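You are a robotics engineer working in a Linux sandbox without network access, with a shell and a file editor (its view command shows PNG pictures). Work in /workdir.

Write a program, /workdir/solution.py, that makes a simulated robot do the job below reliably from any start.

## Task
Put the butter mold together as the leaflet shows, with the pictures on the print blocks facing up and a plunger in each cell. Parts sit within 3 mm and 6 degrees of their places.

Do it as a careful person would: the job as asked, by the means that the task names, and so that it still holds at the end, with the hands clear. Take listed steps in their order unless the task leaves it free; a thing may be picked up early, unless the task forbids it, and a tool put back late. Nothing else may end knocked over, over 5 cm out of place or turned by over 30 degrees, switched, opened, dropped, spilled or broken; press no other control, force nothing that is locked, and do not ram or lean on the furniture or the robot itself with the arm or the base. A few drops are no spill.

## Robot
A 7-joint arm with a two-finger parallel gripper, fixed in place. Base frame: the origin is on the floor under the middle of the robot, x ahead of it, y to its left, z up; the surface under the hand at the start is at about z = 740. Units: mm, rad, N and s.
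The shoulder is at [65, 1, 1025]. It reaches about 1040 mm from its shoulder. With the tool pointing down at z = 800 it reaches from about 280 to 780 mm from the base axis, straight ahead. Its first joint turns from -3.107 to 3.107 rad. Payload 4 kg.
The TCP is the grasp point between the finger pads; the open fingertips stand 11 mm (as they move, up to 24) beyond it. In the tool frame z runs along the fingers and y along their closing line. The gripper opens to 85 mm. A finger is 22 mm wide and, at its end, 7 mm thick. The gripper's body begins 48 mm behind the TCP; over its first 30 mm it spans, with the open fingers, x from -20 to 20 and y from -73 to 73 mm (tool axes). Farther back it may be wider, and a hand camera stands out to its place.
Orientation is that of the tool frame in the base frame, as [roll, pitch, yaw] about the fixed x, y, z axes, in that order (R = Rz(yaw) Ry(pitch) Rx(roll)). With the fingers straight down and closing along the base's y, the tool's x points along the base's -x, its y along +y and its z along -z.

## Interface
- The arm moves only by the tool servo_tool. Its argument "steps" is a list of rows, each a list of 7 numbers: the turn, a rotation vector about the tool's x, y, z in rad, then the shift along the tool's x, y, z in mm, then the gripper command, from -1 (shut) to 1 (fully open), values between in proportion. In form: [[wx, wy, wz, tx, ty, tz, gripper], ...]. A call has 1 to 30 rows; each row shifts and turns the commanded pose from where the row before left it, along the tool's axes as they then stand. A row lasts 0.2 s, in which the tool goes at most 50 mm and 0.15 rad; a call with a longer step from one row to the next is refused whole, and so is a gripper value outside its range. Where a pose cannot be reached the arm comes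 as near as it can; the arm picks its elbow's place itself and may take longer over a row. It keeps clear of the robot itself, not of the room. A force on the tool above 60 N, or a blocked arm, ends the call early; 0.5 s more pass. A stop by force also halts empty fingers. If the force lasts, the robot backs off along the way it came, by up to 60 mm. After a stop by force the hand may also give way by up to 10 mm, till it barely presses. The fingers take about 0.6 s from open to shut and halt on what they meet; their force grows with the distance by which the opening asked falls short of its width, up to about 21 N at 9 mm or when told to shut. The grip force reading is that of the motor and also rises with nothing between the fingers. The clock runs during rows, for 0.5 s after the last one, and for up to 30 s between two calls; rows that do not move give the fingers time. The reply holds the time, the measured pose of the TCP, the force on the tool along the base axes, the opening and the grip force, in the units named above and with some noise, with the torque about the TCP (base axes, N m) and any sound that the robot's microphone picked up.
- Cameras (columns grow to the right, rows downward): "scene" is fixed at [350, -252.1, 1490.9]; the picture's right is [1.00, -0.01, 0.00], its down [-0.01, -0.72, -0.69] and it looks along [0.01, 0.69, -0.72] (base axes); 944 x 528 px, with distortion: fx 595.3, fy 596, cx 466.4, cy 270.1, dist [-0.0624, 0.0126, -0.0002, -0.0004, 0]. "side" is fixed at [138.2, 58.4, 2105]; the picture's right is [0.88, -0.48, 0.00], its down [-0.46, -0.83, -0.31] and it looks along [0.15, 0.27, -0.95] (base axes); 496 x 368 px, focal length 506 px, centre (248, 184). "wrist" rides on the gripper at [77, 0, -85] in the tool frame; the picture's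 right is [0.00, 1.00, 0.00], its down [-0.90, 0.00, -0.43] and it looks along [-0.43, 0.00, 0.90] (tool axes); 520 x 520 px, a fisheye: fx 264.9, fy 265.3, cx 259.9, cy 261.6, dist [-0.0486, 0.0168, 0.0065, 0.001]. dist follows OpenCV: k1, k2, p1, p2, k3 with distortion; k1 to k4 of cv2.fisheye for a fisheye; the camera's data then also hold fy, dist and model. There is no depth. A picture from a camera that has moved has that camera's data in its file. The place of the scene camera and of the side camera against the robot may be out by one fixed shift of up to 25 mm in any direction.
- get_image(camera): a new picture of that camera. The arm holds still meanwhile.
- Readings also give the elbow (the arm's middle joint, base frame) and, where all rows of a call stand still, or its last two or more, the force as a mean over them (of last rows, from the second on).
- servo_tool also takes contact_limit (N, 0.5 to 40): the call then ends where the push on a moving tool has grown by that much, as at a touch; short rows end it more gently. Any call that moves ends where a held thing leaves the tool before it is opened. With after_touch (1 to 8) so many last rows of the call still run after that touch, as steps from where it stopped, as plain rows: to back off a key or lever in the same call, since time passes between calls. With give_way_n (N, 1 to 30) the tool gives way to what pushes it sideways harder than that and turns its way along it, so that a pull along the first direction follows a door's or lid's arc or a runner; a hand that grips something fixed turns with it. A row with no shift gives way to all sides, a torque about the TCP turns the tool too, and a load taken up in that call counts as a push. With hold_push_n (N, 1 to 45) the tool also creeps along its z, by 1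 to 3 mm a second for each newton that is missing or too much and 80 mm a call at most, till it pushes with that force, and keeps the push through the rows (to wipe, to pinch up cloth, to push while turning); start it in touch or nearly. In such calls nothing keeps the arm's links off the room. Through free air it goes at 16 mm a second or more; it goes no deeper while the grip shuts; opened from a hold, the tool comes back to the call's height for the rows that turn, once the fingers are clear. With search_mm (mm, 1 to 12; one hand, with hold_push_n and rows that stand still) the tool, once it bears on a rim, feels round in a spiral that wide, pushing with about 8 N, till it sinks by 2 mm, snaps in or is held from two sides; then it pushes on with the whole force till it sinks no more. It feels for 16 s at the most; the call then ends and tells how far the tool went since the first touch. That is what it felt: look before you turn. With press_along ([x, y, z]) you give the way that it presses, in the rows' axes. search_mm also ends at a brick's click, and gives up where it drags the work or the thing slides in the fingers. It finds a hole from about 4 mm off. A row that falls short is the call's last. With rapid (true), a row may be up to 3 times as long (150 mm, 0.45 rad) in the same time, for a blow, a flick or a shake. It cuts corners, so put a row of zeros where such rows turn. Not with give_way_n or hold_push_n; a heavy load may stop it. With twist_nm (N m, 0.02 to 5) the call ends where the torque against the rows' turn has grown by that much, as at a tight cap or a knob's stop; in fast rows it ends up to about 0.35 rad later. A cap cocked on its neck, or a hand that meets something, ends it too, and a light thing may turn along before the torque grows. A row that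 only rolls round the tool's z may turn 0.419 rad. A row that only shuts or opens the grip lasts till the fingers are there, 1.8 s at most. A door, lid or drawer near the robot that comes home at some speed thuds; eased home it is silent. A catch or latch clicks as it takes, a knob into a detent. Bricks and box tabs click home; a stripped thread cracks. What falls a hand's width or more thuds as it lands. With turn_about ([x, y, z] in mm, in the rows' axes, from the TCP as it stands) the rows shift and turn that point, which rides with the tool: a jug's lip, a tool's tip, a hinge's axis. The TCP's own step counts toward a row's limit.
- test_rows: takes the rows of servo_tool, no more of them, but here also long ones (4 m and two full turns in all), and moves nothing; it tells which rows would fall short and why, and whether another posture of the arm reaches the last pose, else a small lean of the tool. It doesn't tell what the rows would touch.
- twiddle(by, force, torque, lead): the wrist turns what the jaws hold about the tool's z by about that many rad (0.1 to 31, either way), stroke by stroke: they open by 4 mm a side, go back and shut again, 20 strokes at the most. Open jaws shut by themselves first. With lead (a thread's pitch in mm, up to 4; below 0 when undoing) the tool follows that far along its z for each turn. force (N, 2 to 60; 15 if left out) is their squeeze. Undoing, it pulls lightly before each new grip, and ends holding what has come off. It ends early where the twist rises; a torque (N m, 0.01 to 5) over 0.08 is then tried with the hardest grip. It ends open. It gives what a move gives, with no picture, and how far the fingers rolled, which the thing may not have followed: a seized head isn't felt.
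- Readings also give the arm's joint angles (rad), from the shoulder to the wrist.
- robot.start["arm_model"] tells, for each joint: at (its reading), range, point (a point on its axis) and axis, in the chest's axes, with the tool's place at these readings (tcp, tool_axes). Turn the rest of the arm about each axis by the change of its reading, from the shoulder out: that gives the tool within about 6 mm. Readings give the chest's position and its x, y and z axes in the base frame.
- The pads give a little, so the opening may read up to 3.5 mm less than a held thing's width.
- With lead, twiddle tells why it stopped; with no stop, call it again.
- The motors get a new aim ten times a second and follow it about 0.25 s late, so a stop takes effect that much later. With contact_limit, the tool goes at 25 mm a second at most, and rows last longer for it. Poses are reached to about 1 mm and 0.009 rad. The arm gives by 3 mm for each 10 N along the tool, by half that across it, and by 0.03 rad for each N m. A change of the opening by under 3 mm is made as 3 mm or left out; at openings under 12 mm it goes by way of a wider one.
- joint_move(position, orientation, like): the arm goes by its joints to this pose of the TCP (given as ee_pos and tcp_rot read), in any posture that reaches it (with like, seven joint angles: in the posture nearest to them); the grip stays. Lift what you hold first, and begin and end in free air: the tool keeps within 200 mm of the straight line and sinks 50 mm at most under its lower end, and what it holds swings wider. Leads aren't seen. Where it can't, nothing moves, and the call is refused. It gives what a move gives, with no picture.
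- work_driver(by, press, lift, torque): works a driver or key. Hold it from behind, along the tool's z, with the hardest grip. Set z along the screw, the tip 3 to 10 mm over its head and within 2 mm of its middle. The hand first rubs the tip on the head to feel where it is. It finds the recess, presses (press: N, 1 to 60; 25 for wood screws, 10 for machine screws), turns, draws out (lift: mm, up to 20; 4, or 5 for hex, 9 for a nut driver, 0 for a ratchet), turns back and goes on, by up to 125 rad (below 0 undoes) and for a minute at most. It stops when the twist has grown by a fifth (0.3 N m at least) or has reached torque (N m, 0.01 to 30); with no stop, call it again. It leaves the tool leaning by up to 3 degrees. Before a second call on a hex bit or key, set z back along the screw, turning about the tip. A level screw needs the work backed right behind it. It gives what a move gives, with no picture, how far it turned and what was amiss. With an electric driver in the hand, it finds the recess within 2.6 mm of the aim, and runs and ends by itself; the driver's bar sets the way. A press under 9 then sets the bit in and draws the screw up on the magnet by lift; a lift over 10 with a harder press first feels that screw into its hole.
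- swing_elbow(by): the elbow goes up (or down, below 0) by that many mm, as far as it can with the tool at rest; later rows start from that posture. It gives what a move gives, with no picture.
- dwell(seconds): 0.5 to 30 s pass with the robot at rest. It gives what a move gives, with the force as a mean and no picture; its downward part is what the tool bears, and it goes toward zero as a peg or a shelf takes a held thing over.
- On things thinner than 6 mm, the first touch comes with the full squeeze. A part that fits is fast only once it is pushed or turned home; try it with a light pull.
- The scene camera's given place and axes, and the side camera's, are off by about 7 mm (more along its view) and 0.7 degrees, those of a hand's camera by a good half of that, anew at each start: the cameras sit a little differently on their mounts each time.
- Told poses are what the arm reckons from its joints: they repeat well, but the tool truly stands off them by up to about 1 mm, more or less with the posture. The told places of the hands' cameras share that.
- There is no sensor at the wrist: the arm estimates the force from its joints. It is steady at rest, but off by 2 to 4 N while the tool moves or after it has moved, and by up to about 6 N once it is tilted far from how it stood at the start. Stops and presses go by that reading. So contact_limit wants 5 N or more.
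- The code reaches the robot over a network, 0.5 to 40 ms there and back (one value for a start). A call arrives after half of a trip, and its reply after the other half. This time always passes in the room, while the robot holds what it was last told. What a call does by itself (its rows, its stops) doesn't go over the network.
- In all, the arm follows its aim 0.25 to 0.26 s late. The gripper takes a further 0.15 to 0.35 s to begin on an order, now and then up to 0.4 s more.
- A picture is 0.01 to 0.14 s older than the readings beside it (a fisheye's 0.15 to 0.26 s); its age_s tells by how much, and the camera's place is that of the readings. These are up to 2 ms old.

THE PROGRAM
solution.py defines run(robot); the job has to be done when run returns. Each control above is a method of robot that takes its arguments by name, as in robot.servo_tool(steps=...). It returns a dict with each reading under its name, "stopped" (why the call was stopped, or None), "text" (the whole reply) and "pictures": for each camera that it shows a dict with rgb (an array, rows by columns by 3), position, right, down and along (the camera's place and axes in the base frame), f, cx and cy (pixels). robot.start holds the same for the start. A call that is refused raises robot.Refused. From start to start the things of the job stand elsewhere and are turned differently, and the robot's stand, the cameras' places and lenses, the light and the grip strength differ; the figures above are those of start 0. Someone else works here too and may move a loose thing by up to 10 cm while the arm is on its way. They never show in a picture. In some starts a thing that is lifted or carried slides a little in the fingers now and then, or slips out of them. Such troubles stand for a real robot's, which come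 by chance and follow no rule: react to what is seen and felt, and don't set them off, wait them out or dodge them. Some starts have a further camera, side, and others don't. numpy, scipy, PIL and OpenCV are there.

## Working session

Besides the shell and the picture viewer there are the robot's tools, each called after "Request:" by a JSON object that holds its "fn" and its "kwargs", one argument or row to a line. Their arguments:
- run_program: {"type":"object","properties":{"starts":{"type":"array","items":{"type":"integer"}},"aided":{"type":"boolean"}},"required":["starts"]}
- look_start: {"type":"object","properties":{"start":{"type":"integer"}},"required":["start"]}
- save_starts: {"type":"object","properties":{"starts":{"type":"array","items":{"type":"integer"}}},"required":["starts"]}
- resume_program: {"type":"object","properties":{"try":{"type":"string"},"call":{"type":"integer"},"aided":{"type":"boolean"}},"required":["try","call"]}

Start 0 reads:
time: 0.0
ee_pos: [8.5, 496.6, 984.8]
tcp_rot: [3.142, 0.0, -3.141]
force: [0.0, 0.0, 0.0]
ft_torque: [0.0, 0.0, 0.0]
gripper_width: 85.1
grip_force: 0.1
joint angles: [1.67, 0.499, -0.002, 1.396, 0.0, 1.246, 1.47]
elbow: [44.9, 201.1, 1393.9]
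chest position: [-0.0, -0.1, 1024.7]
chest axes: [[1.0, 0.0, 0.0], [0.0, 1.0, 0.0], [0.0, 0.0, 1.0]]
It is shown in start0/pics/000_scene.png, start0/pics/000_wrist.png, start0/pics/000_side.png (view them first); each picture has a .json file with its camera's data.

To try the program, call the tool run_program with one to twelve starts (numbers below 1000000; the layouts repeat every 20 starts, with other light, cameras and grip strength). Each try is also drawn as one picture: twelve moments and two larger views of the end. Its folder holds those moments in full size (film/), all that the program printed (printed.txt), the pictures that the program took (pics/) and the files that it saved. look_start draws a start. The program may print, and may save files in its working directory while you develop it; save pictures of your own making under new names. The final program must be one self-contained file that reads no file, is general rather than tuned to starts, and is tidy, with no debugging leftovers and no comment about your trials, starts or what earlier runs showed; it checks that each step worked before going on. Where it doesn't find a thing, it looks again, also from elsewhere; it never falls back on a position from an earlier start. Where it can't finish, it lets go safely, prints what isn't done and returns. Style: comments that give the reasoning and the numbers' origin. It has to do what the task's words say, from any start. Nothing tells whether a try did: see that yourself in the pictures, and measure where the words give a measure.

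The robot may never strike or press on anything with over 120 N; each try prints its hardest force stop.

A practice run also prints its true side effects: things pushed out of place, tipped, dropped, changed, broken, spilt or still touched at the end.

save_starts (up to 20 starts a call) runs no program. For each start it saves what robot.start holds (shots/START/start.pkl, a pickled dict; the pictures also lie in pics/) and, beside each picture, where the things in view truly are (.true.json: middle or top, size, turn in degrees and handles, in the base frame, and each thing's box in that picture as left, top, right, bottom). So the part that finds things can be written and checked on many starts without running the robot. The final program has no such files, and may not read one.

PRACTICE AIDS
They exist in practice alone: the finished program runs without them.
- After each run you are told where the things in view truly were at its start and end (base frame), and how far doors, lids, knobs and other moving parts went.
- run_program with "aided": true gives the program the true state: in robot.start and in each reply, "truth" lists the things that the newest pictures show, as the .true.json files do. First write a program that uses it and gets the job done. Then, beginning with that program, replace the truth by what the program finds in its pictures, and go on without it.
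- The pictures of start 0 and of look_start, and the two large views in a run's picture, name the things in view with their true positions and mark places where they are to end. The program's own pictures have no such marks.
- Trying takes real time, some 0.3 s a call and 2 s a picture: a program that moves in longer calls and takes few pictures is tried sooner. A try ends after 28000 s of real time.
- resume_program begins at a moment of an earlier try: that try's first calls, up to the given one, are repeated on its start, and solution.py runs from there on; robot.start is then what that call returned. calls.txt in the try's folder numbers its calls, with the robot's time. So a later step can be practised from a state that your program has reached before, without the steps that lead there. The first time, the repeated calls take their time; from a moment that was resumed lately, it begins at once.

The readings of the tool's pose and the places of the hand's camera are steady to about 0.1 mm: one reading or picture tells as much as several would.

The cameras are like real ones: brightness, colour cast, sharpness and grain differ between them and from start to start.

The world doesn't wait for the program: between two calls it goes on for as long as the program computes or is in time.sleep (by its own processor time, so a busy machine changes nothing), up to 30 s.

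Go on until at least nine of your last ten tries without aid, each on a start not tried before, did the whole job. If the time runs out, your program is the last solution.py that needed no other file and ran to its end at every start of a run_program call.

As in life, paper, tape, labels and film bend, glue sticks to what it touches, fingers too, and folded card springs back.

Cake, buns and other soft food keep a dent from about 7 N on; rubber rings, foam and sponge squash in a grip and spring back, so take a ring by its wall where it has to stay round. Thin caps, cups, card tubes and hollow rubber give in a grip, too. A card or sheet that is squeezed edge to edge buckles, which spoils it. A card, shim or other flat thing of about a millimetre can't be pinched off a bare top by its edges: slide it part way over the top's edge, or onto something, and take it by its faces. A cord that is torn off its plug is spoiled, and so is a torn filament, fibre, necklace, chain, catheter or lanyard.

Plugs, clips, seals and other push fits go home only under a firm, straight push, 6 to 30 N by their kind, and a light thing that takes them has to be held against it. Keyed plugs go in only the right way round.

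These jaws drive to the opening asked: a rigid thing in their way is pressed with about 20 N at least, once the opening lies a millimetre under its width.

```bash
cd /workdir; ls -laR . | head -50; for f in start0/pics/*.json; do echo $f; cat $f; echo; done; nproc; free -g; python3 -c "import cv2, numpy, scipy; print(cv2.__version__, numpy.__version__, scipy.__version__)"
```

```text
.:
total 16
drwxr-xr-x  4 agent agent 4096 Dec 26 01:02 .
drwxr-xr-x 22 root  root  4096 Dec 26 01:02 ..
drwxr-xr-x  2 agent agent 4096 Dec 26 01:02 pics
drwxr-xr-x  3 agent agent 4096 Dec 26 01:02 start0

./pics:
total 8
drwxr-xr-x 2 agent agent 4096 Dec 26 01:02 .
drwxr-xr-x 4 agent agent 4096 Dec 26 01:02 ..

./start0:
total 12
drwxr-xr-x 3 agent agent 4096 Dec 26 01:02 .
drwxr-xr-x 4 agent agent 4096 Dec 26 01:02 ..
drwxr-xr-x 2 agent agent 4096 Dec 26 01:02 pics

./start0/pics:
total 1428
drwxr-xr-x 2 agent agent   4096 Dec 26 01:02 .
drwxr-xr-x 3 agent agent   4096 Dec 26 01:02 ..
-rw-r--r-- 1 agent agent    271 Jan  1  1970 000_scene.json
-rw-r--r-- 1 agent agent 799435 Jan  1  1970 000_scene.png
-rw-r--r-- 1 agent agent    193 Jan  1  1970 000_side.json
-rw-r--r-- 1 agent agent 296079 Jan  1  1970 000_side.png
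-rw-r--r-- 1 agent agent    269 Jan  1  1970 000_wrist.json
-rw-r--r-- 1 agent agent 337184 Jan  1  1970 000_wrist.png
start0/pics/000_scene.json
{"position": [350.0, -252.1, 1490.9], "right": [1.0, -0.008, 0.0], "down": [-0.0057, -0.7199, -0.694], "along": [0.0055, 0.694, -0.7199], "f": 595.3, "cx": 466.4, "cy": 270.1, "fy": 596.0, "dist": [-0.0624, 0.0126, -0.0002, -0.0004, 0], "model": "radial", "age_s": 0.044}
start0/pics/000_side.json
{"position": [138.2, 58.4, 2105.0], "right": [0.876, -0.4823, 0.0], "down": [-0.4588, -0.8334, -0.308], "along": [0.1486, 0.2698, -0.9514], "f": 505.5, "cx": 248.0, "cy": 184.0, "age_s": 0.043}
start0/pics/000_wrist.json
{"position": [-67.3, 497.0, 1069.1], "right": [-0.0001, 1.0, 0.0007], "down": [0.9021, -0.0002, 0.4315], "along": [0.4315, 0.0007, -0.9021], "f": 264.9, "cx": 259.9, "cy": 261.6, "fy": 265.3, "dist": [-0.0486, 0.0168, 0.0065, 0.001], "model": "fisheye", "age_s": 0.225}
2
               total        used        free      shared  buff/cache   available
Mem:               3           0           3           0           0           3
Swap:              0           0           0
4.12.0 2.3.5 1.16.1
```

View /workdir/start0/pics/000_scene.png

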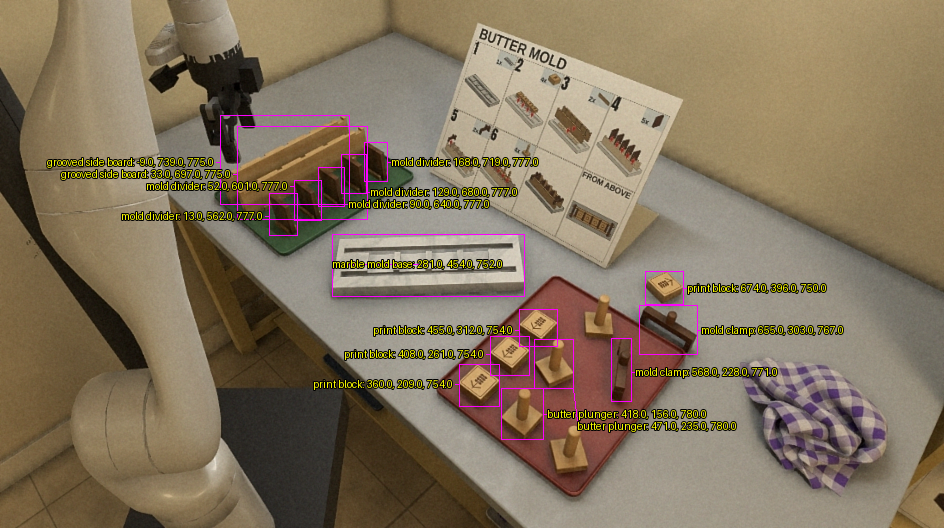

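View /workdir/start0/pics/000_wrist.png

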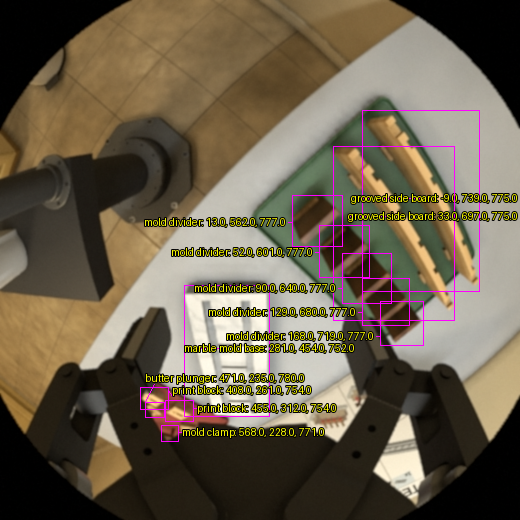

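View /workdir/start0/pics/000_side.png

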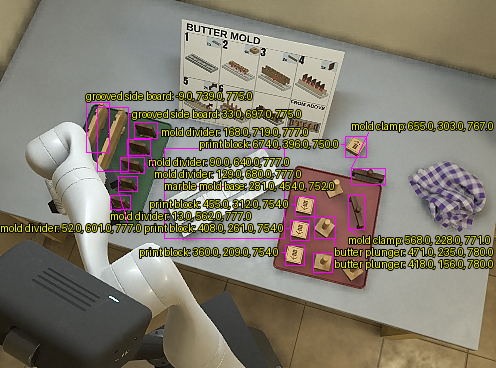

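Request:
{"fn": "save_starts", "kwargs": {
  "starts": [0,1,2,3,4,5,6,7,8,9,10,11,12,13,14,15,16,17,18,19]
}}

```text
shots/0: start.pkl, pics/000_scene.true.json, pics/000_wrist.true.json, pics/000_side.true.json
shots/1: start.pkl, pics/000_scene.true.json, pics/000_wrist.true.json, pics/000_side.true.json
shots/2: start.pkl, pics/000_scene.true.json, pics/000_wrist.true.json, pics/000_side.true.json
shots/3: start.pkl, pics/000_scene.true.json, pics/000_wrist.true.json, pics/000_side.true.json
shots/4: start.pkl, pics/000_scene.true.json, pics/000_wrist.true.json, pics/000_side.true.json
shots/5: start.pkl, pics/000_scene.true.json, pics/000_wrist.true.json, pics/000_side.true.json
shots/6: start.pkl, pics/000_scene.true.json, pics/000_wrist.true.json, pics/000_side.true.json
shots/7: start.pkl, pics/000_scene.true.json, pics/000_wrist.true.json, pics/000_side.true.json
shots/8: start.pkl, pics/000_scene.true.json, pics/000_wrist.true.json, pics/000_side.true.json
shots/9: start.pkl, pics/000_scene.true.json, pics/000_wrist.true.json, pics/000_side.true.json
shots/10: start.pkl, pics/000_scene.true.json, pics/000_wrist.true.json, pics/000_side.true.json
shots/11: start.pkl, pics/000_scene.true.json, pics/000_wrist.true.json, pics/000_side.true.json
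shots/12: start.pkl, pics/000_scene.true.json, pics/000_wrist.true.json, pics/000_side.true.json
shots/13: start.pkl, pics/000_scene.true.json, pics/000_wrist.true.json, pics/000_side.true.json
shots/14: start.pkl, pics/000_scene.true.json, pics/000_wrist.true.json, pics/000_side.true.json
shots/15: start.pkl, pics/000_scene.true.json, pics/000_wrist.true.json, pics/000_side.true.json
shots/16: start.pkl, pics/000_scene.true.json, pics/000_wrist.true.json, pics/000_side.true.json
shots/17: start.pkl, pics/000_scene.true.json, pics/000_wrist.true.json, pics/000_side.true.json
shots/18: start.pkl, pics/000_scene.true.json, pics/000_wrist.true.json, pics/000_side.true.json
shots/19: start.pkl, pics/000_scene.true.json, pics/000_wrist.true.json, pics/000_side.true.json
```

```bash
cd /workdir; ls -R shots/0; cat shots/0/pics/000_scene.true.json; python3 -c "
import pickle
d=pickle.load(open('shots/0/start.pkl','rb'))
for k,v in d.items():
    if k=='pictures':
        for c,p in v.items(): print(c,{a:(b.shape if a=='rgb' else b) for a,b in p.items()})
    else: print(k,':',v)
"
```

```text
shots/0:
pics
start.pkl

shots/0/pics:
000_scene.json
000_scene.png
000_scene.true.json
000_side.json
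000_side.png
000_side.true.json
000_wrist.json
000_wrist.png
000_wrist.true.json
{"time_s": 0.0, "things": [{"name": "marble mold base", "centre": [281.0, 454.0, 752.0], "size": [316.0, 116.0, 24.0], "yaw": 1.0, "tilt": 0, "foot_top_z": [740.0, 764.0], "box": [332, 234, 524, 296]}, {"name": "print block", "centre": [360.0, 209.0, 754.0], "size": [42.0, 42.0, 20.0], "yaw": -42.0, "tilt": 0, "foot_top_z": [744.0, 764.0], "box": [459, 364, 499, 406]}, {"name": "print block", "centre": [408.0, 261.0, 754.0], "size": [42.0, 42.0, 20.0], "yaw": -42.0, "tilt": 0, "foot_top_z": [744.0, 764.0], "box": [490, 336, 529, 375]}, {"name": "print block", "centre": [455.0, 312.0, 754.0], "size": [42.0, 42.0, 20.0], "yaw": -42.0, "tilt": 0, "foot_top_z": [744.0, 764.0], "box": [519, 309, 557, 346]}, {"name": "print block", "centre": [674.0, 396.0, 750.0], "size": [42.0, 42.0, 20.0], "yaw": 118.0, "tilt": 0, "foot_top_z": [740.0, 760.0], "box": [645, 271, 683, 304]}, {"name": "grooved side board", "centre": [-9.0, 739.0, 775.0], "size": [292.0, 12.0, 62.0], "yaw": 45.0, "tilt": 0, "foot_top_z": [744.0, 806.0], "box": [220, 115, 349, 204]}, {"name": "grooved side board", "centre": [33.0, 697.0, 775.0], "size": [292.0, 12.0, 62.0], "yaw": 45.0, "tilt": 0, "foot_top_z": [744.0, 806.0], "box": [237, 126, 367, 219]}, {"name": "mold divider", "centre": [13.0, 562.0, 777.0], "size": [10.0, 53.0, 66.0], "yaw": 45.0, "tilt": 0, "foot_top_z": [744.0, 810.0], "box": [269, 193, 297, 235]}, {"name": "mold divider", "centre": [52.0, 601.0, 777.0], "size": [10.0, 53.0, 66.0], "yaw": 45.0, "tilt": 0, "foot_top_z": [744.0, 810.0], "box": [294, 180, 321, 220]}, {"name": "mold divider", "centre": [90.0, 640.0, 777.0], "size": [10.0, 53.0, 66.0], "yaw": 45.0, "tilt": 0, "foot_top_z": [744.0, 810.0], "box": [318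, 167, 344, 206]}, {"name": "mold divider", "centre": [129.0, 680.0, 777.0], "size": [10.0, 53.0, 66.0], "yaw": 45.0, "tilt": 0, "foot_top_z": [744.0, 810.0], "box": [341, 154, 366, 193]}, {"name": "mold divider", "centre": [168.0, 719.0, 777.0], "size": [10.0, 53.0, 66.0], "yaw": 45.0, "tilt": 0, "foot_top_z": [744.0, 810.0], "box": [364, 142, 387, 181]}, {"name": "mold clamp", "centre": [655.0, 303.0, 767.0], "size": [14.0, 87.0, 54.0], "yaw": -134.0, "tilt": 0, "foot_top_z": [740.0, 794.0], "box": [639, 305, 697, 354]}, {"name": "mold clamp", "centre": [568.0, 228.0, 771.0], "size": [14.0, 87.0, 54.0], "yaw": 164.0, "tilt": 0, "foot_top_z": [744.0, 798.0], "box": [611, 338, 631, 401]}, {"name": "butter plunger", "centre": [418.0, 156.0, 780.0], "size": [42.0, 42.0, 72.0], "yaw": -42.0, "tilt": 0, "foot_top_z": [744.0, 816.0], "box": [501, 388, 543, 439]}, {"name": "butter plunger", "centre": [471.0, 235.0, 780.0], "size": [42.0, 42.0, 72.0], "yaw": -155.0, "tilt": 0, "foot_top_z": [744.0, 816.0], "box": [534, 339, 573, 388]}]}stopped : None
text : time: 0.0
ee_pos: [8.5, 496.6, 984.8]
tcp_rot: [3.142, 0.0, -3.141]
force: [0.0, 0.0, 0.0]
ft_torque: [0.0, 0.0, 0.0]
gripper_width: 85.1
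grip_force: 0.1
joint angles: [1.67, 0.499, -0.002, 1.396, 0.0, 1.246, 1.47]
elbow: [44.9, 201.1, 1393.9]
chest position: [-0.0, -0.1, 1024.7]
chest axes: [[1.0, 0.0, 0.0], [0.0, 1.0, 0.0], [0.0, 0.0, 1.0]]
time : 0.0
ee_pos : [8.5, 496.6, 984.8]
tcp_rot : [3.142, 0.0, -3.141]
force : [0.0, 0.0, 0.0]
ft_torque : [0.0, 0.0, 0.0]
gripper_width : 85.1
grip_force : 0.1
joint angles : [1.67, 0.499, -0.002, 1.396, 0.0, 1.246, 1.47]
elbow : [44.9, 201.1, 1393.9]
chest position : [-0.0, -0.1, 1024.7]
chest axes : [[1.0, 0.0, 0.0], [0.0, 1.0, 0.0], [0.0, 0.0, 1.0]]
scene {'position': array([ 350. , -252.1, 1490.9]), 'right': array([ 1.   , -0.008,  0.   ]), 'down': array([-0.0057, -0.7199, -0.694 ]), 'along': array([ 0.0055,  0.694 , -0.7199]), 'f': 595.3, 'cx': 466.4, 'cy': 270.1, 'fy': 596.0, 'dist': array([-0.0624,  0.0126, -0.0002, -0.0004,  0.    ]), 'model': 'radial', 'age_s': 0.044, 'rgb': (528, 944, 3)}
wrist {'position': array([ -67.3,  497. , 1069.1]), 'right': array([-1.e-04,  1.e+00,  7.e-04]), 'down': array([ 9.021e-01, -2.000e-04,  4.315e-01]), 'along': array([ 4.315e-01,  7.000e-04, -9.021e-01]), 'f': 264.9, 'cx': 259.9, 'cy': 261.6, 'fy': 265.3, 'dist': array([-0.0486,  0.0168,  0.0065,  0.001 ]), 'model': 'fisheye', 'age_s': 0.225, 'rgb': (520, 520, 3)}
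side {'position': array([ 138.2,   58.4, 2105. ]), 'right': array([ 0.876 , -0.4823,  0.    ]), 'down': array([-0.4588, -0.8334, -0.308 ]), 'along': array([ 0.1486,  0.2698, -0.9514]), 'f': 505.5, 'cx': 248.0, 'cy': 184.0, 'age_s': 0.043, 'rgb': (368, 496, 3)}
arm_model : {'at': [1.67063, 0.49864, -0.00122, 1.39626, 0.0007, 1.24651, 1.46922], 'range': [[-3.05433, 3.05433], [-2.19911, 2.19911], [-3.05433, 3.05433], [0.03491, 2.53073], [-3.05433, 3.05433], [-2.04204, 2.04204], [-3.05433, 3.05433]], 'point': [[60.0, 0.0, -128.4], [65.3, 0.5, 0.0], [61.7, 101.3, 184.8], [45.3, 200.8, 369.5], [19.0, 396.7, 303.1], [8.7, 496.6, 269.4], [8.5, 496.6, 101.9]], 'axis': [[0.0, 0.0, 1.0], [-0.995, -0.0996, 0.0], [0.0476, -0.4759, -0.8782], [-0.9949, -0.1007, 0.0006], [0.0957, -0.9431, 0.3186], [-0.9949, -0.1009, 0.0], [0.0, -0.0001, 1.0]], 'slides': [False, False, False, False, False, False, False], 'tcp': [8.5, 496.6, -40.1], 'tool_axes': [[-1.0, 0.0004, 0.0], [0.0004, 1.0, 0.0001], [0.0, 0.0001, -1.0]]}
```

```bash
cd /workdir; mkdir -p v; python3 -c "
import pickle,cv2,numpy as np
ims=[]
for s in range(20):
    d=pickle.load(open(f'shots/{s}/start.pkl','rb'))
    print(s,d['ee_pos'],d['tcp_rot'],{c:(p['rgb'].shape,round(p['f'])) for c,p in d['pictures'].items()}, d['pictures']['scene']['position'], d['chest position'])
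    ims.append(cv2.resize(d['pictures']['scene']['rgb'][:,:,::-1],(944,528)))
for k in range(5):
    a=ims[4*k:4*k+4]
    cv2.imwrite(f'v/sc{k}.png',np.vstack([np.hstack(a[:2]),np.hstack(a[2:])]))
d=pickle.load(open(f'shots/0/start.pkl','rb'))
im=d['pictures']['scene']['rgb'][:,:,::-1]
cv2.imwrite('v/leaf0.png',cv2.resize(im[10:280,420:700],None,fx=4,fy=4,interpolation=cv2.INTER_CUBIC))
"
```

```text
0 [8.5, 496.6, 984.8] [3.142, 0.0, -3.141] {'scene': ((528, 944, 3), 595), 'wrist': ((520, 520, 3), 265), 'side': ((368, 496, 3), 506)} [ 350.  -252.1 1490.9] [-0.0, -0.1, 1024.7]
1 [434.9, 148.0, 1090.7] [-3.14, 0.0, -3.141] {'scene': ((528, 944, 3), 516), 'wrist': ((520, 520, 3), 265), 'side': ((368, 496, 3), 476)} [-324.5  586.3 1493.9] [0.1, 0.1, 1024.8]
2 [491.7, -22.6, 989.7] [3.141, 0.002, 3.142] {'scene': ((528, 944, 3), 536), 'wrist': ((520, 520, 3), 265), 'side': ((368, 496, 3), 430)} [-294.7  367.1 1468. ] [-0.0, -0.1, 1024.7]
3 [525.9, 89.5, 1031.8] [3.142, 0.0, 3.142] {'scene': ((528, 944, 3), 551), 'wrist': ((520, 520, 3), 265), 'side': ((368, 496, 3), 326)} [-258.8  373.4 1485.4] [-0.0, 0.1, 1024.7]
4 [274.3, -324.1, 1074.4] [-3.142, 0.002, -3.14] {'scene': ((528, 944, 3), 519), 'wrist': ((520, 520, 3), 265), 'side': ((368, 496, 3), 506)} [ 117.1  524.9 1599.9] [0.1, -0.1, 1024.8]
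5 [510.7, -62.3, 1067.2] [-3.142, 0.0, -3.142] {'scene': ((528, 944, 3), 615), 'wrist': ((520, 520, 3), 265), 'side': ((368, 496, 3), 312)} [  69.5 -763.2 1349.4] [0.1, 0.1, 1024.7]
6 [459.6, 5.8, 1086.4] [3.141, 0.0, 3.142] {'scene': ((528, 944, 3), 504), 'wrist': ((520, 520, 3), 265), 'side': ((368, 496, 3), 341)} [-248.8  411.1 1488.2] [0.1, 0.1, 1024.7]
7 [510.4, 186.8, 999.1] [-3.142, 0.0, 3.141] {'scene': ((528, 944, 3), 518), 'wrist': ((520, 520, 3), 265), 'side': ((368, 496, 3), 356)} [-335.9  536.2 1395.3] [0.2, 0.0, 1024.8]
8 [107.8, 423.1, 1093.2] [3.141, 0.0, 3.141] {'scene': ((528, 944, 3), 547), 'wrist': ((520, 520, 3), 265), 'side': ((368, 496, 3), 500)} [ 555.5 -250.1 1526.7] [-0.0, -0.1, 1024.9]
9 [339.7, 363.1, 1053.6] [3.14, 0.0, 3.14] {'scene': ((528, 944, 3), 626), 'wrist': ((520, 520, 3), 265), 'side': ((368, 496, 3), 506)} [-473.7  356.9 1358.3] [0.1, 0.0, 1025.0]
10 [460.1, -6.2, 1051.5] [3.14, 0.002, -3.141] {'scene': ((528, 944, 3), 656), 'wrist': ((520, 520, 3), 265), 'side': ((368, 496, 3), 336)} [-130.8  671.1 1930. ] [0.0, 0.1, 1024.8]
11 [374.6, 361.4, 1025.9] [3.14, 0.002, 3.142] {'scene': ((528, 944, 3), 525), 'wrist': ((520, 520, 3), 265), 'side': ((368, 496, 3), 309)} [ 731.3 -304.1 1569.6] [-0.1, 0.2, 1024.8]
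12 [481.6, 159.3, 1019.6] [3.14, 0.002, 3.142] {'scene': ((528, 944, 3), 517), 'wrist': ((520, 520, 3), 265), 'side': ((368, 496, 3), 506)} [ 238.9 -659.1 1599.5] [0.1, 0.3, 1024.9]
13 [254.5, 383.0, 1020.7] [-3.141, 0.0, -3.141] {'scene': ((528, 944, 3), 586), 'wrist': ((520, 520, 3), 265), 'side': ((368, 496, 3), 506)} [ 678.  -270.7 1517.5] [0.1, 0.0, 1024.9]
14 [416.9, 77.4, 1093.9] [3.141, 0.0, -3.141] {'scene': ((528, 944, 3), 525), 'wrist': ((520, 520, 3), 265), 'side': ((368, 496, 3), 506)} [-252.3  375.3 1579.9] [0.1, -0.1, 1024.9]
15 [538.3, -72.2, 1007.6] [-3.142, 0.0, 3.14] {'scene': ((528, 944, 3), 456), 'wrist': ((520, 520, 3), 265), 'side': ((368, 496, 3), 433)} [ 132.7  537.2 1631.1] [-0.0, -0.1, 1024.9]
16 [459.8, 13.1, 1041.8] [-3.142, 0.002, -3.142] {'scene': ((528, 944, 3), 533), 'wrist': ((520, 520, 3), 265), 'side': ((368, 496, 3), 506)} [-247.3  501.3 1448.7] [0.1, 0.0, 1024.7]
17 [303.5, 345.4, 988.3] [-3.141, 0.0, 3.142] {'scene': ((528, 944, 3), 677), 'wrist': ((520, 520, 3), 265), 'side': ((368, 496, 3), 333)} [ 760.6 -610.2 1576.9] [-0.1, 0.1, 1024.8]
18 [320.7, 329.9, 1032.9] [-3.141, 0.002, 3.141] {'scene': ((528, 944, 3), 677), 'wrist': ((520, 520, 3), 265), 'side': ((368, 496, 3), 506)} [ 745.5 -645.2 1772.3] [-0.2, 0.3, 1024.6]
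19 [343.8, 304.5, 1015.6] [-3.14, -0.001, 3.141] {'scene': ((528, 944, 3), 588), 'wrist': ((520, 520, 3), 265), 'side': ((368, 496, 3), 422)} [-373.5  387.7 1505.7] [0.1, 0.0, 1024.8]
```

View /workdir/v/leaf0.png

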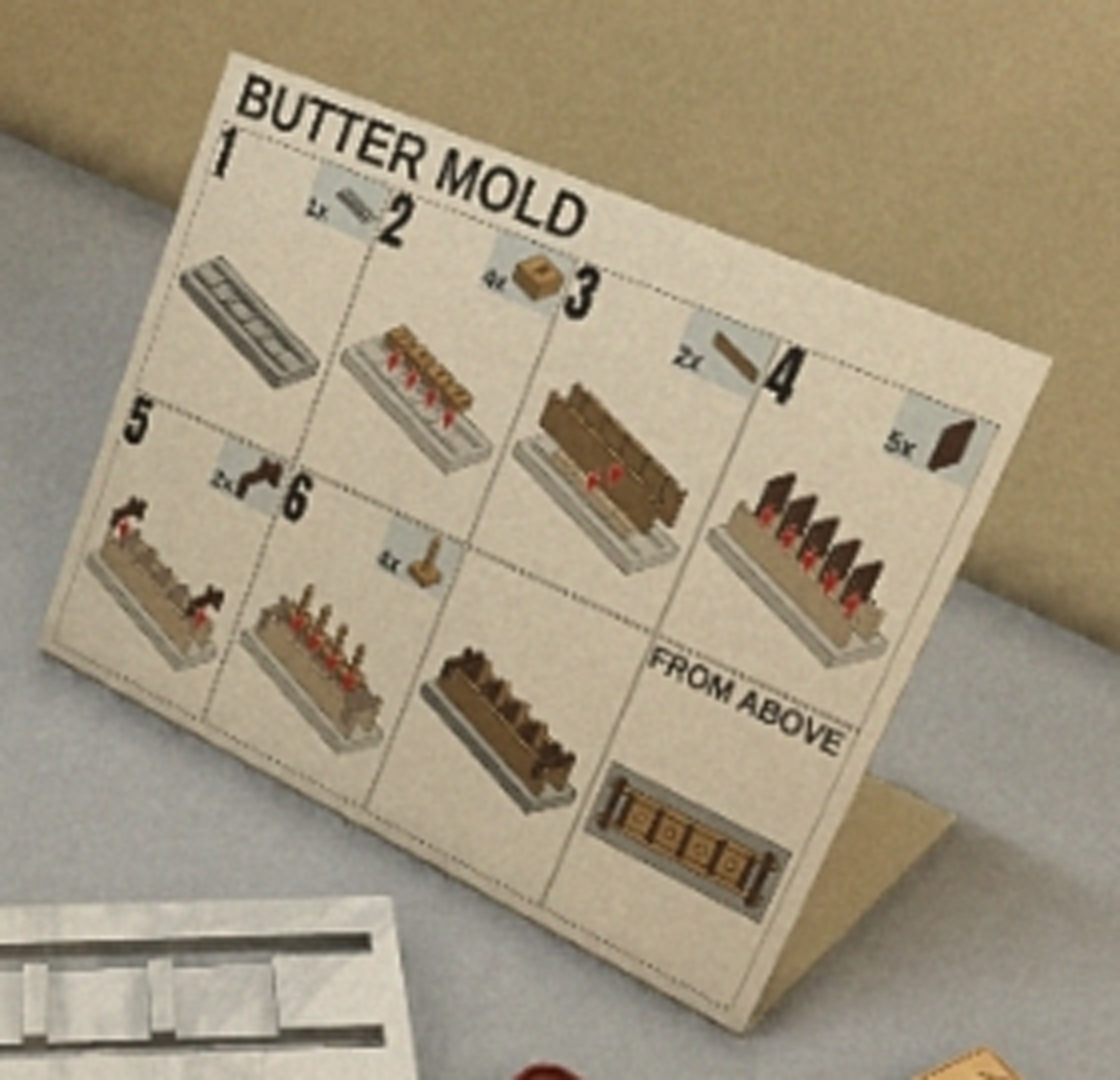

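View /workdir/v/sc0.png

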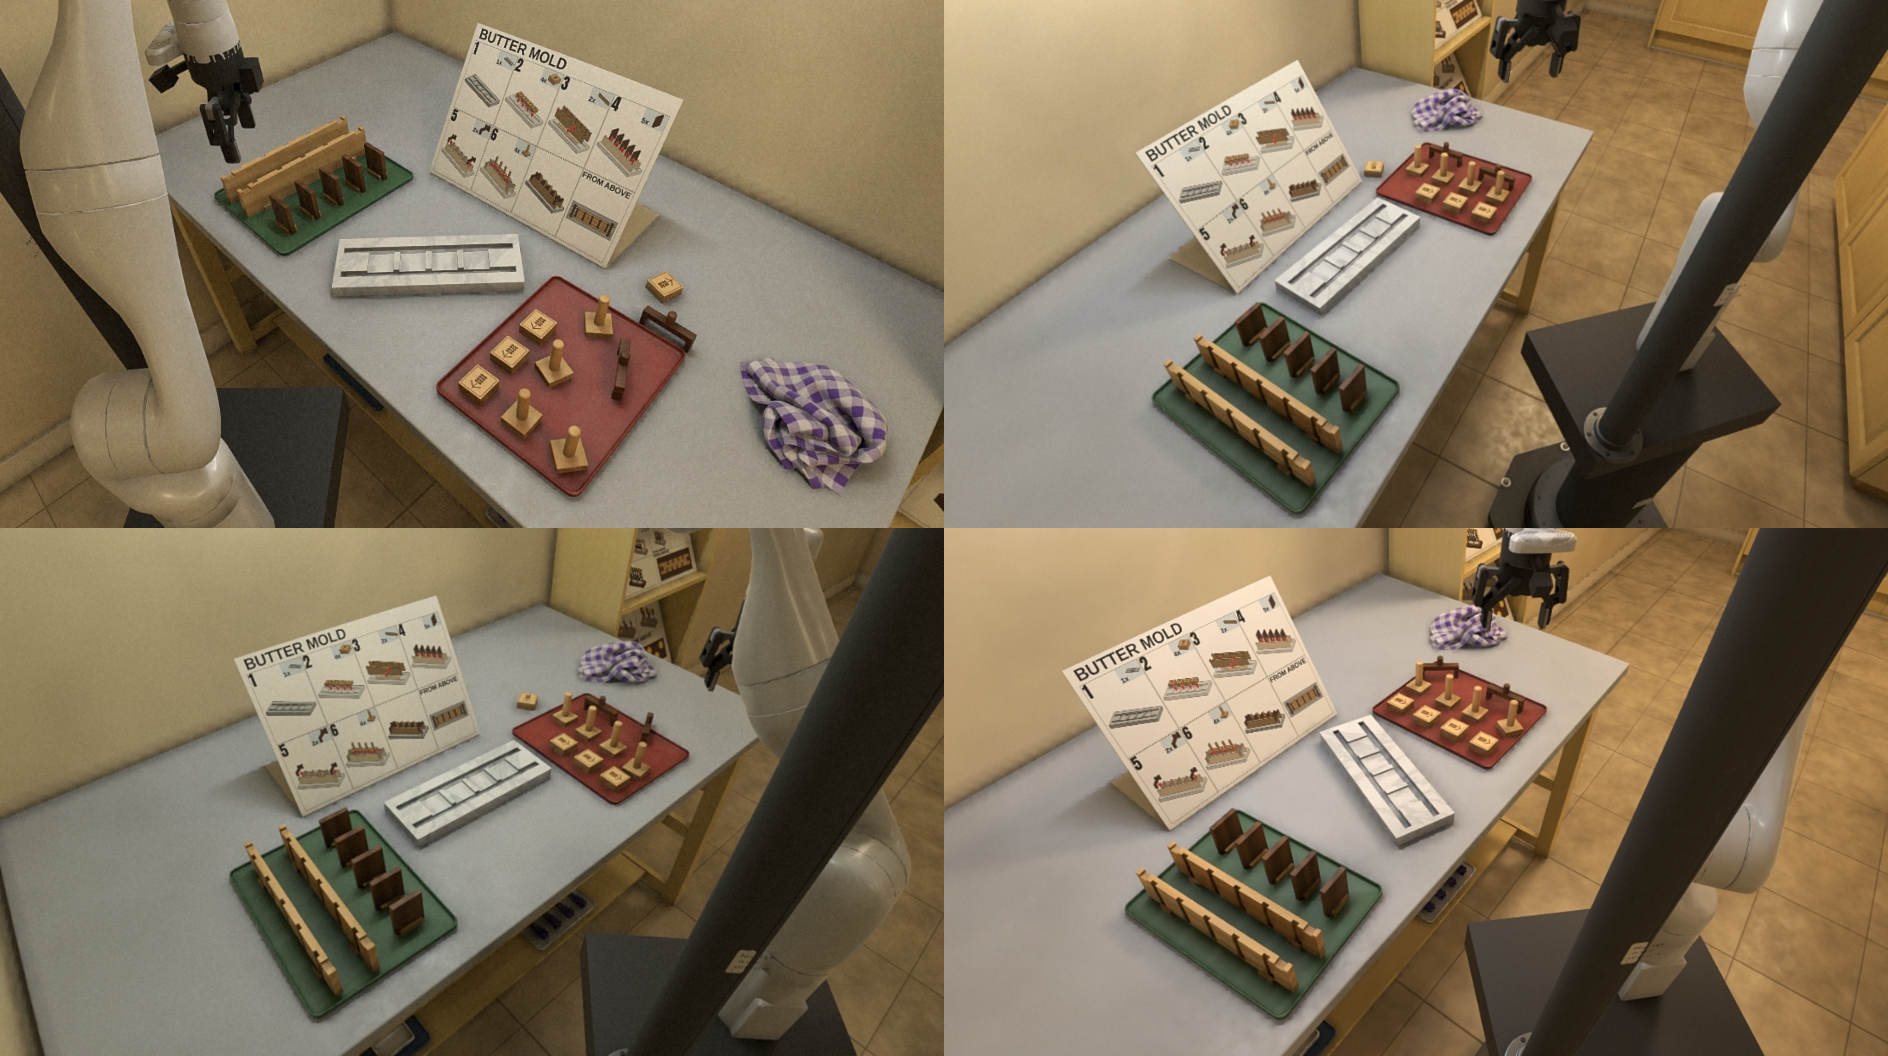

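View /workdir/v/sc1.png

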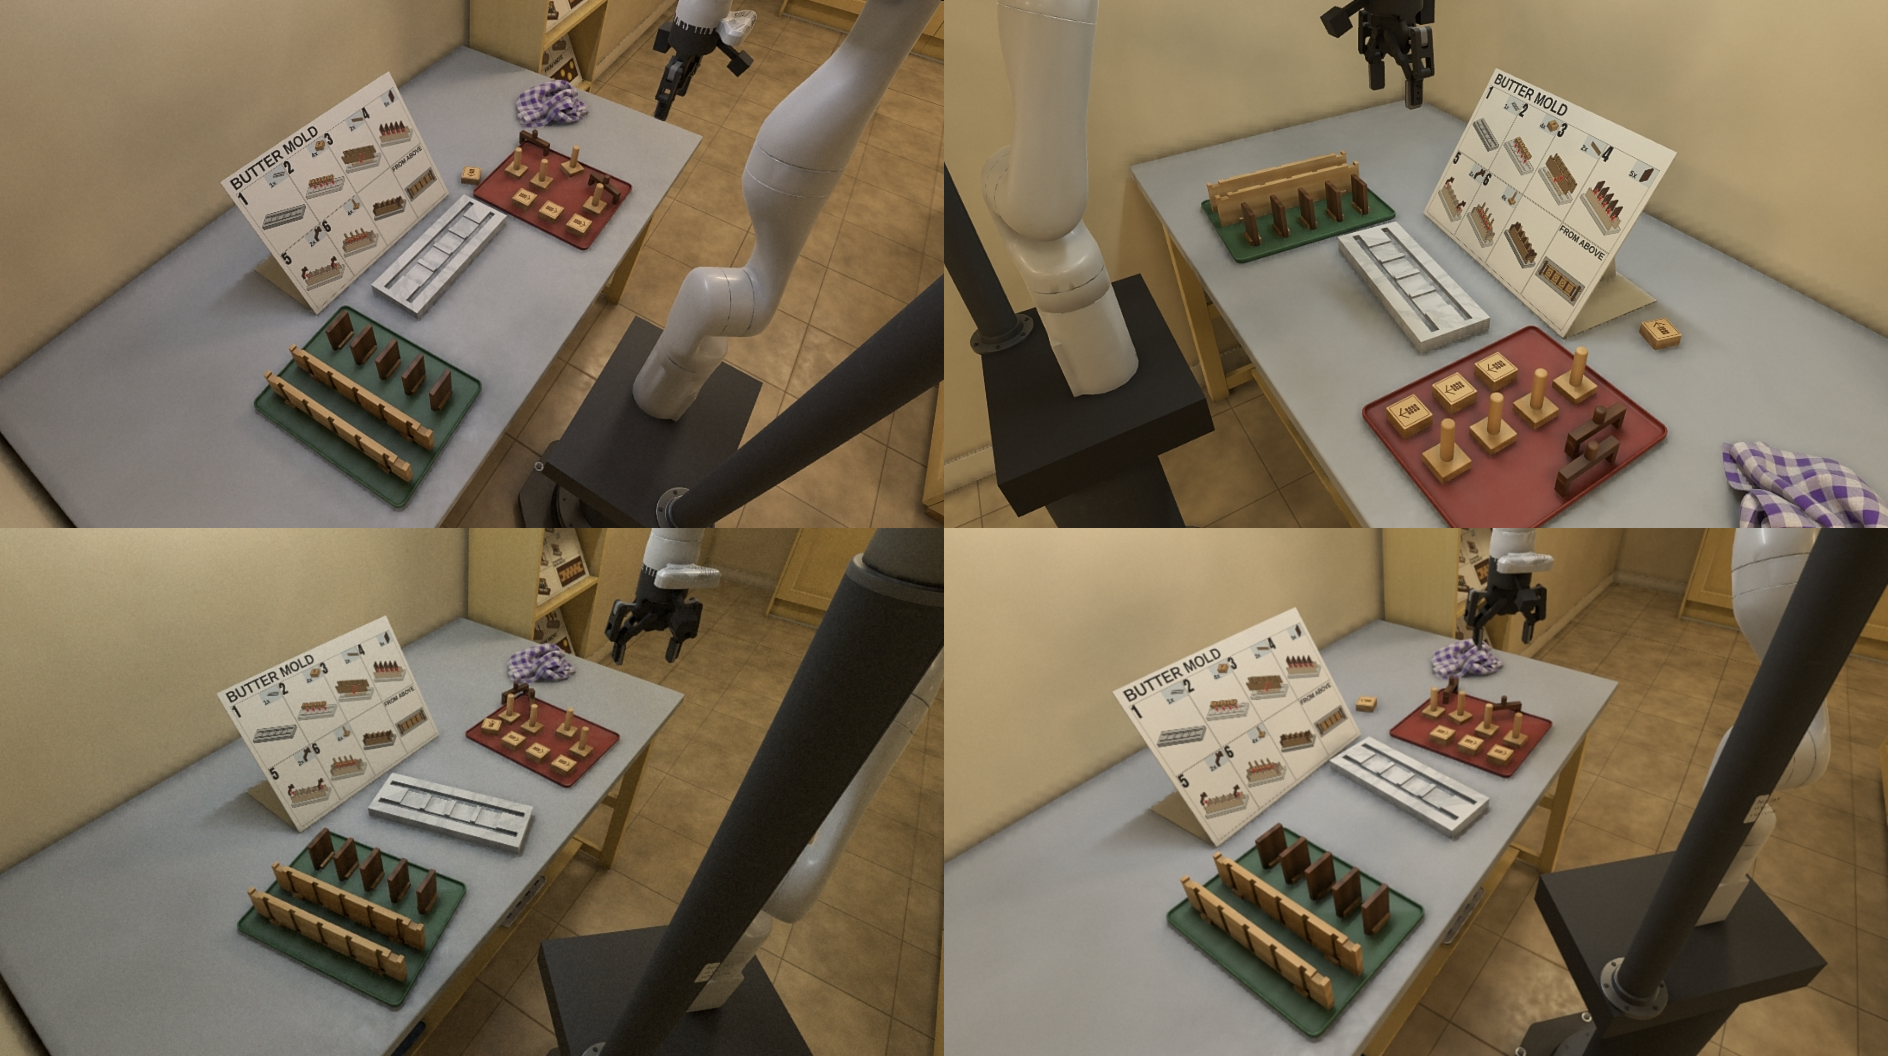

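View /workdir/v/sc2.png

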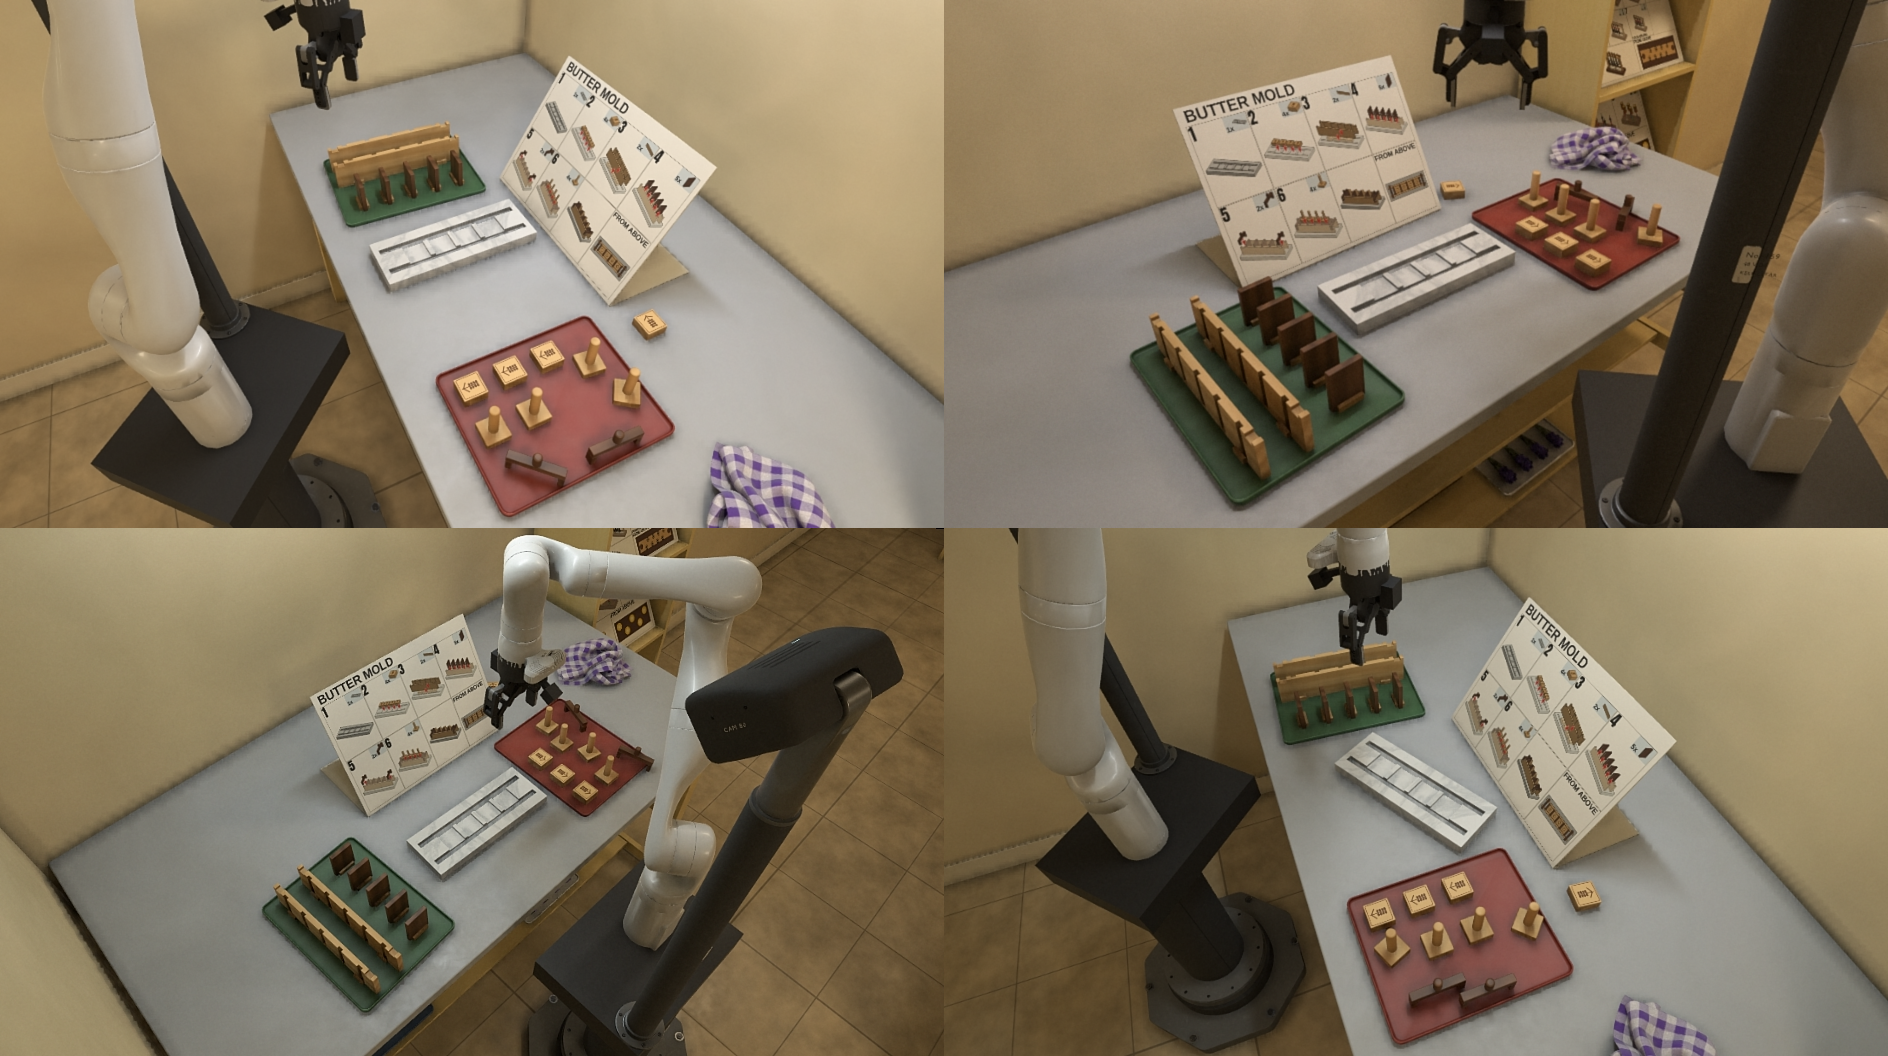

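```bash
cd /workdir; python3 -c "
import json,glob
for s in range(20):
    T={}
    for f in glob.glob(f'shots/{s}/pics/*.true.json'):
        for t in json.load(open(f))['things']:
            T[(t['name'],tuple(t['centre']))]=t
    print('---',s,len(T))
    by={}
    for (n,c),t in sorted(T.items()):
        by.setdefault((n,tuple(t['size'])),[]).append('(%d,%d,%d|%d%s)'%(*c,t['yaw'],' T%d'%t['tilt'] if t['tilt'] else ''))
    for k,v in by.items(): print('  ',k[0][-7:],'' if s else k[1],' '.join(v))
    ks=set(k for k in by); 
    if s==0: k0=ks
    elif ks-k0: print('   NEW',ks-k0)
"
```

```text
--- 0 16
   plunger (42.0, 42.0, 72.0) (418,156,780|-42) (471,235,780|-155)
   e board (292.0, 12.0, 62.0) (-9,739,775|45) (33,697,775|45)
   ld base (316.0, 116.0, 24.0) (281,454,752|1)
   d clamp (14.0, 87.0, 54.0) (568,228,771|164) (655,303,767|-134)
   divider (10.0, 53.0, 66.0) (13,562,777|45) (52,601,777|45) (90,640,777|45) (129,680,777|45) (168,719,777|45)
   t block (42.0, 42.0, 20.0) (360,209,754|-42) (408,261,754|-42) (455,312,754|-42) (674,396,750|118)
--- 1 16
   plunger  (535,120,780|-45) (584,170,780|-45)
   e board  (99,715,775|41) (138,670,775|41)
   ld base  (437,477,752|-51)
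   d clamp  (585,103,771|132) (706,189,771|-45)
   divider  (107,537,777|41) (149,573,777|41) (191,609,777|41) (232,645,777|41) (274,681,777|41)
   t block  (479,175,754|-45) (529,225,754|-45) (578,274,754|-45) (710,370,750|68)
--- 2 16
   plunger  (547,89,780|141) (613,128,780|-47)
   e board  (136,664,775|43) (177,620,775|43)
   ld base  (458,417,752|-48)
   d clamp  (679,48,769|73 T3) (736,144,771|-47)
   divider  (152,487,777|43) (192,524,777|43) (232,562,777|43) (272,600,777|43) (312,638,777|43)
   t block  (509,137,754|-47) (560,185,754|-47) (611,233,754|-47) (775,309,750|-100)
--- 3 16
   plunger  (601,37,780|-77) (655,99,780|-45)
   e board  (180,584,775|51) (226,546,775|51)
   ld base  (490,313,752|23)
   d clamp  (684,27,771|-45) (807,150,771|175)
   divider  (219,410,777|51) (253,453,777|51) (288,496,777|51) (323,538,777|51) (358,581,777|51)
   t block  (550,105,754|-45) (600,154,754|-45) (649,204,754|-45) (699,253,754|-45)
--- 4 16
   plunger  (363,-343,780|-90) (467,-430,780|-27)
   e board  (466,376,775|4) (470,316,775|4)
   ld base  (561,-32,752|-90)
   d clamp  (369,-401,771|71) (588,-449,769|82 T3)
   divider  (366,229,777|4) (421,233,777|4) (475,236,777|4) (530,240,777|4) (585,243,777|4)
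   t block  (363,-265,754|-90) (433,-265,754|-90) (503,-265,754|-90) (651,-264,750|-154)
--- 5 16
   plunger  (363,-393,780|-90) (433,-393,780|-90)
   e board  (479,277,775|-3) (483,337,775|-3)
   ld base  (523,-68,752|83)
   d clamp  (486,-496,771|-89) (533,-465,771|-90)
   divider  (365,204,777|-3) (420,201,777|-3) (474,197,777|-3) (529,194,777|-3) (584,191,777|-3)
   t block  (363,-315,754|-90) (433,-315,754|-90) (503,-315,754|-90) (756,-389,750|162)
--- 6 16
   plunger  (634,7,780|-48) (712,20,780|140)
   e board  (200,564,775|58) (251,531,775|58)
   ld base  (471,332,752|63)
   d clamp  (833,82,771|79) (885,114,767|31)
   divider  (259,396,777|58) (289,442,777|58) (318,488,777|58) (348,535,777|58) (377,581,777|58)
   t block  (582,65,754|-48) (633,112,754|-48) (685,159,754|-48) (748,202,754|67)
--- 7 16
   plunger  (535,120,780|-45) (584,170,780|-45)
   e board  (110,672,775|42) (151,627,775|42)
   ld base  (434,386,752|-143)
   d clamp  (643,111,771|0) (763,204,769|57 T3)
   divider  (123,494,777|42) (164,531,777|42) (204,568,777|42) (245,605,777|42) (286,642,777|42)
   t block  (479,175,754|-45) (529,225,754|-45) (578,274,754|-45) (757,418,750|156)
--- 8 16
   plunger  (466,119,780|-46) (516,168,780|-46)
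   e board  (30,715,775|41) (70,670,775|41)
   ld base  (272,481,752|45)
   d clamp  (542,79,771|89) (643,150,771|132)
   divider  (40,537,777|41) (81,573,777|41) (123,609,777|41) (164,646,777|41) (205,682,777|41)
   t block  (412,175,754|-46) (462,224,754|-46) (512,273,754|-46) (668,399,750|-135)
--- 9 16
   plunger  (508,57,780|79) (512,163,780|-46)
   e board  (39,694,775|48) (83,654,775|48)
   ld base  (348,454,752|133)
   d clamp  (575,91,769|-111 T3) (620,178,771|146)
   divider  (68,519,777|48) (105,559,777|48) (142,600,777|48) (180,641,777|48) (217,681,777|48)
   t block  (408,170,754|-46) (458,219,754|-46) (508,268,754|-46) (645,420,750|15)
--- 10 16
   plunger  (363,-243,780|-90) (438,-269,780|-102)
   e board  (466,488,775|4) (471,428,775|4)
   ld base  (475,68,752|-92)
   d clamp  (346,-330,769|-74 T3) (537,-332,771|-109)
   divider  (367,340,777|4) (422,344,777|4) (477,348,777|4) (532,353,777|4) (586,357,777|4)
   t block  (363,-165,754|-90) (433,-165,754|-90) (503,-165,754|-90) (756,-257,750|52)
--- 11 16
   plunger  (578,-7,780|-22) (639,31,780|-45)
   e board  (165,570,775|41) (204,524,775|41)
   ld base  (477,308,752|-16)
   d clamp  (669,-41,771|-45) (738,-12,771|-46)
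   divider  (172,392,777|41) (214,428,777|41) (256,464,777|41) (298,499,777|41) (339,535,777|41)
   t block  (535,37,754|-45) (584,86,754|-45) (634,136,754|-45) (837,209,750|126)
--- 12 16
   plunger  (355,-403,780|-88) (425,-400,780|-88)
   e board  (440,313,775|10) (451,254,775|10)
   ld base  (482,-177,752|-176)
   d clamp  (369,-473,771|58) (503,-481,771|128)
   divider  (358,156,777|10) (412,166,777|10) (466,176,777|10) (520,186,777|10) (574,196,777|10)
   t block  (353,-325,754|-88) (423,-322,754|-88) (493,-320,754|-88) (563,-318,754|-88)
--- 13 16
   plunger  (499,85,780|-45) (549,134,780|-45)
   e board  (46,673,775|45) (88,630,775|45)
   ld base  (381,434,752|-45)
   d clamp  (558,35,771|-167) (665,135,771|-51)
   divider  (66,496,777|45) (105,535,777|45) (144,573,777|45) (184,612,777|45) (223,650,777|45)
   t block  (444,140,754|-45) (494,190,754|-45) (543,239,754|-45) (746,278,750|-173)
--- 14 16
   plunger  (565,85,780|-42) (612,137,780|-42)
   e board  (134,669,775|45) (177,626,775|45)
   ld base  (322,442,752|-141)
   d clamp  (645,66,771|-42) (785,217,769|105 T3)
   divider  (156,492,777|45) (194,531,777|45) (233,570,777|45) (272,609,777|45) (311,648,777|45)
   t block  (508,138,754|-42) (555,190,754|-42) (602,241,754|-42) (728,323,750|-96)
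--- 15 16
   plunger  (360,-236,780|-88) (430,-234,780|-88)
   e board  (442,486,775|3) (445,426,775|3)
   ld base  (478,79,752|-132)
   d clamp  (415,-327,769|0 T3) (605,-306,769|-144 T3)
   divider  (339,341,777|3) (394,343,777|3) (449,346,777|3) (504,349,777|3) (559,351,777|3)
   t block  (357,-158,754|-88) (427,-156,754|-88) (497,-153,754|-88) (760,-216,750|-68)
--- 16 16
   plunger  (636,95,780|-37) (678,151,780|-37)
   e board  (198,675,775|44) (240,631,775|44)
   ld base  (399,449,752|-130)
   d clamp  (713,74,771|75) (781,137,769|55 T3)
   divider  (216,498,777|44) (255,536,777|44) (295,574,777|44) (335,612,777|44) (375,650,777|44)
   t block  (573,142,754|-37) (615,198,754|-37) (657,254,754|-37) (699,310,754|-37)
--- 17 16
   plunger  (546,102,780|-141) (566,161,780|-45)
   e board  (90,688,775|44) (132,645,775|44)
   ld base  (427,473,752|148)
   d clamp  (597,89,771|-45) (694,156,769|-153 T3)
   divider  (109,511,777|44) (148,550,777|44) (188,588,777|44) (227,626,777|44) (267,664,777|44)
   t block  (462,166,754|-45) (511,216,754|-45) (560,266,754|-45) (712,354,750|-33)
--- 18 16
   plunger  (555,13,780|-48) (608,59,780|-48)
   e board  (123,581,775|42) (163,537,775|42)
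   ld base  (425,324,752|-86)
   d clamp  (633,-53,769|43 T3) (727,28,769|-161 T3)
   divider  (136,403,777|42) (176,440,777|42) (217,477,777|42) (258,514,777|42) (298,552,777|42)
   t block  (504,71,754|-48) (556,118,754|-48) (608,164,754|-48) (762,334,750|18)
--- 19 16
   plunger  (501,99,780|-50) (554,144,780|-50)
   e board  (71,669,775|38) (108,622,775|38)
   ld base  (398,333,752|-124)
   d clamp  (578,70,771|-50) (694,123,769|3 T3)
   divider  (72,491,777|38) (115,525,777|38) (158,559,777|38) (201,594,777|38) (244,628,777|38)
   t block  (450,158,754|-50) (504,204,754|-50) (557,249,754|-50) (618,299,754|-87)
```

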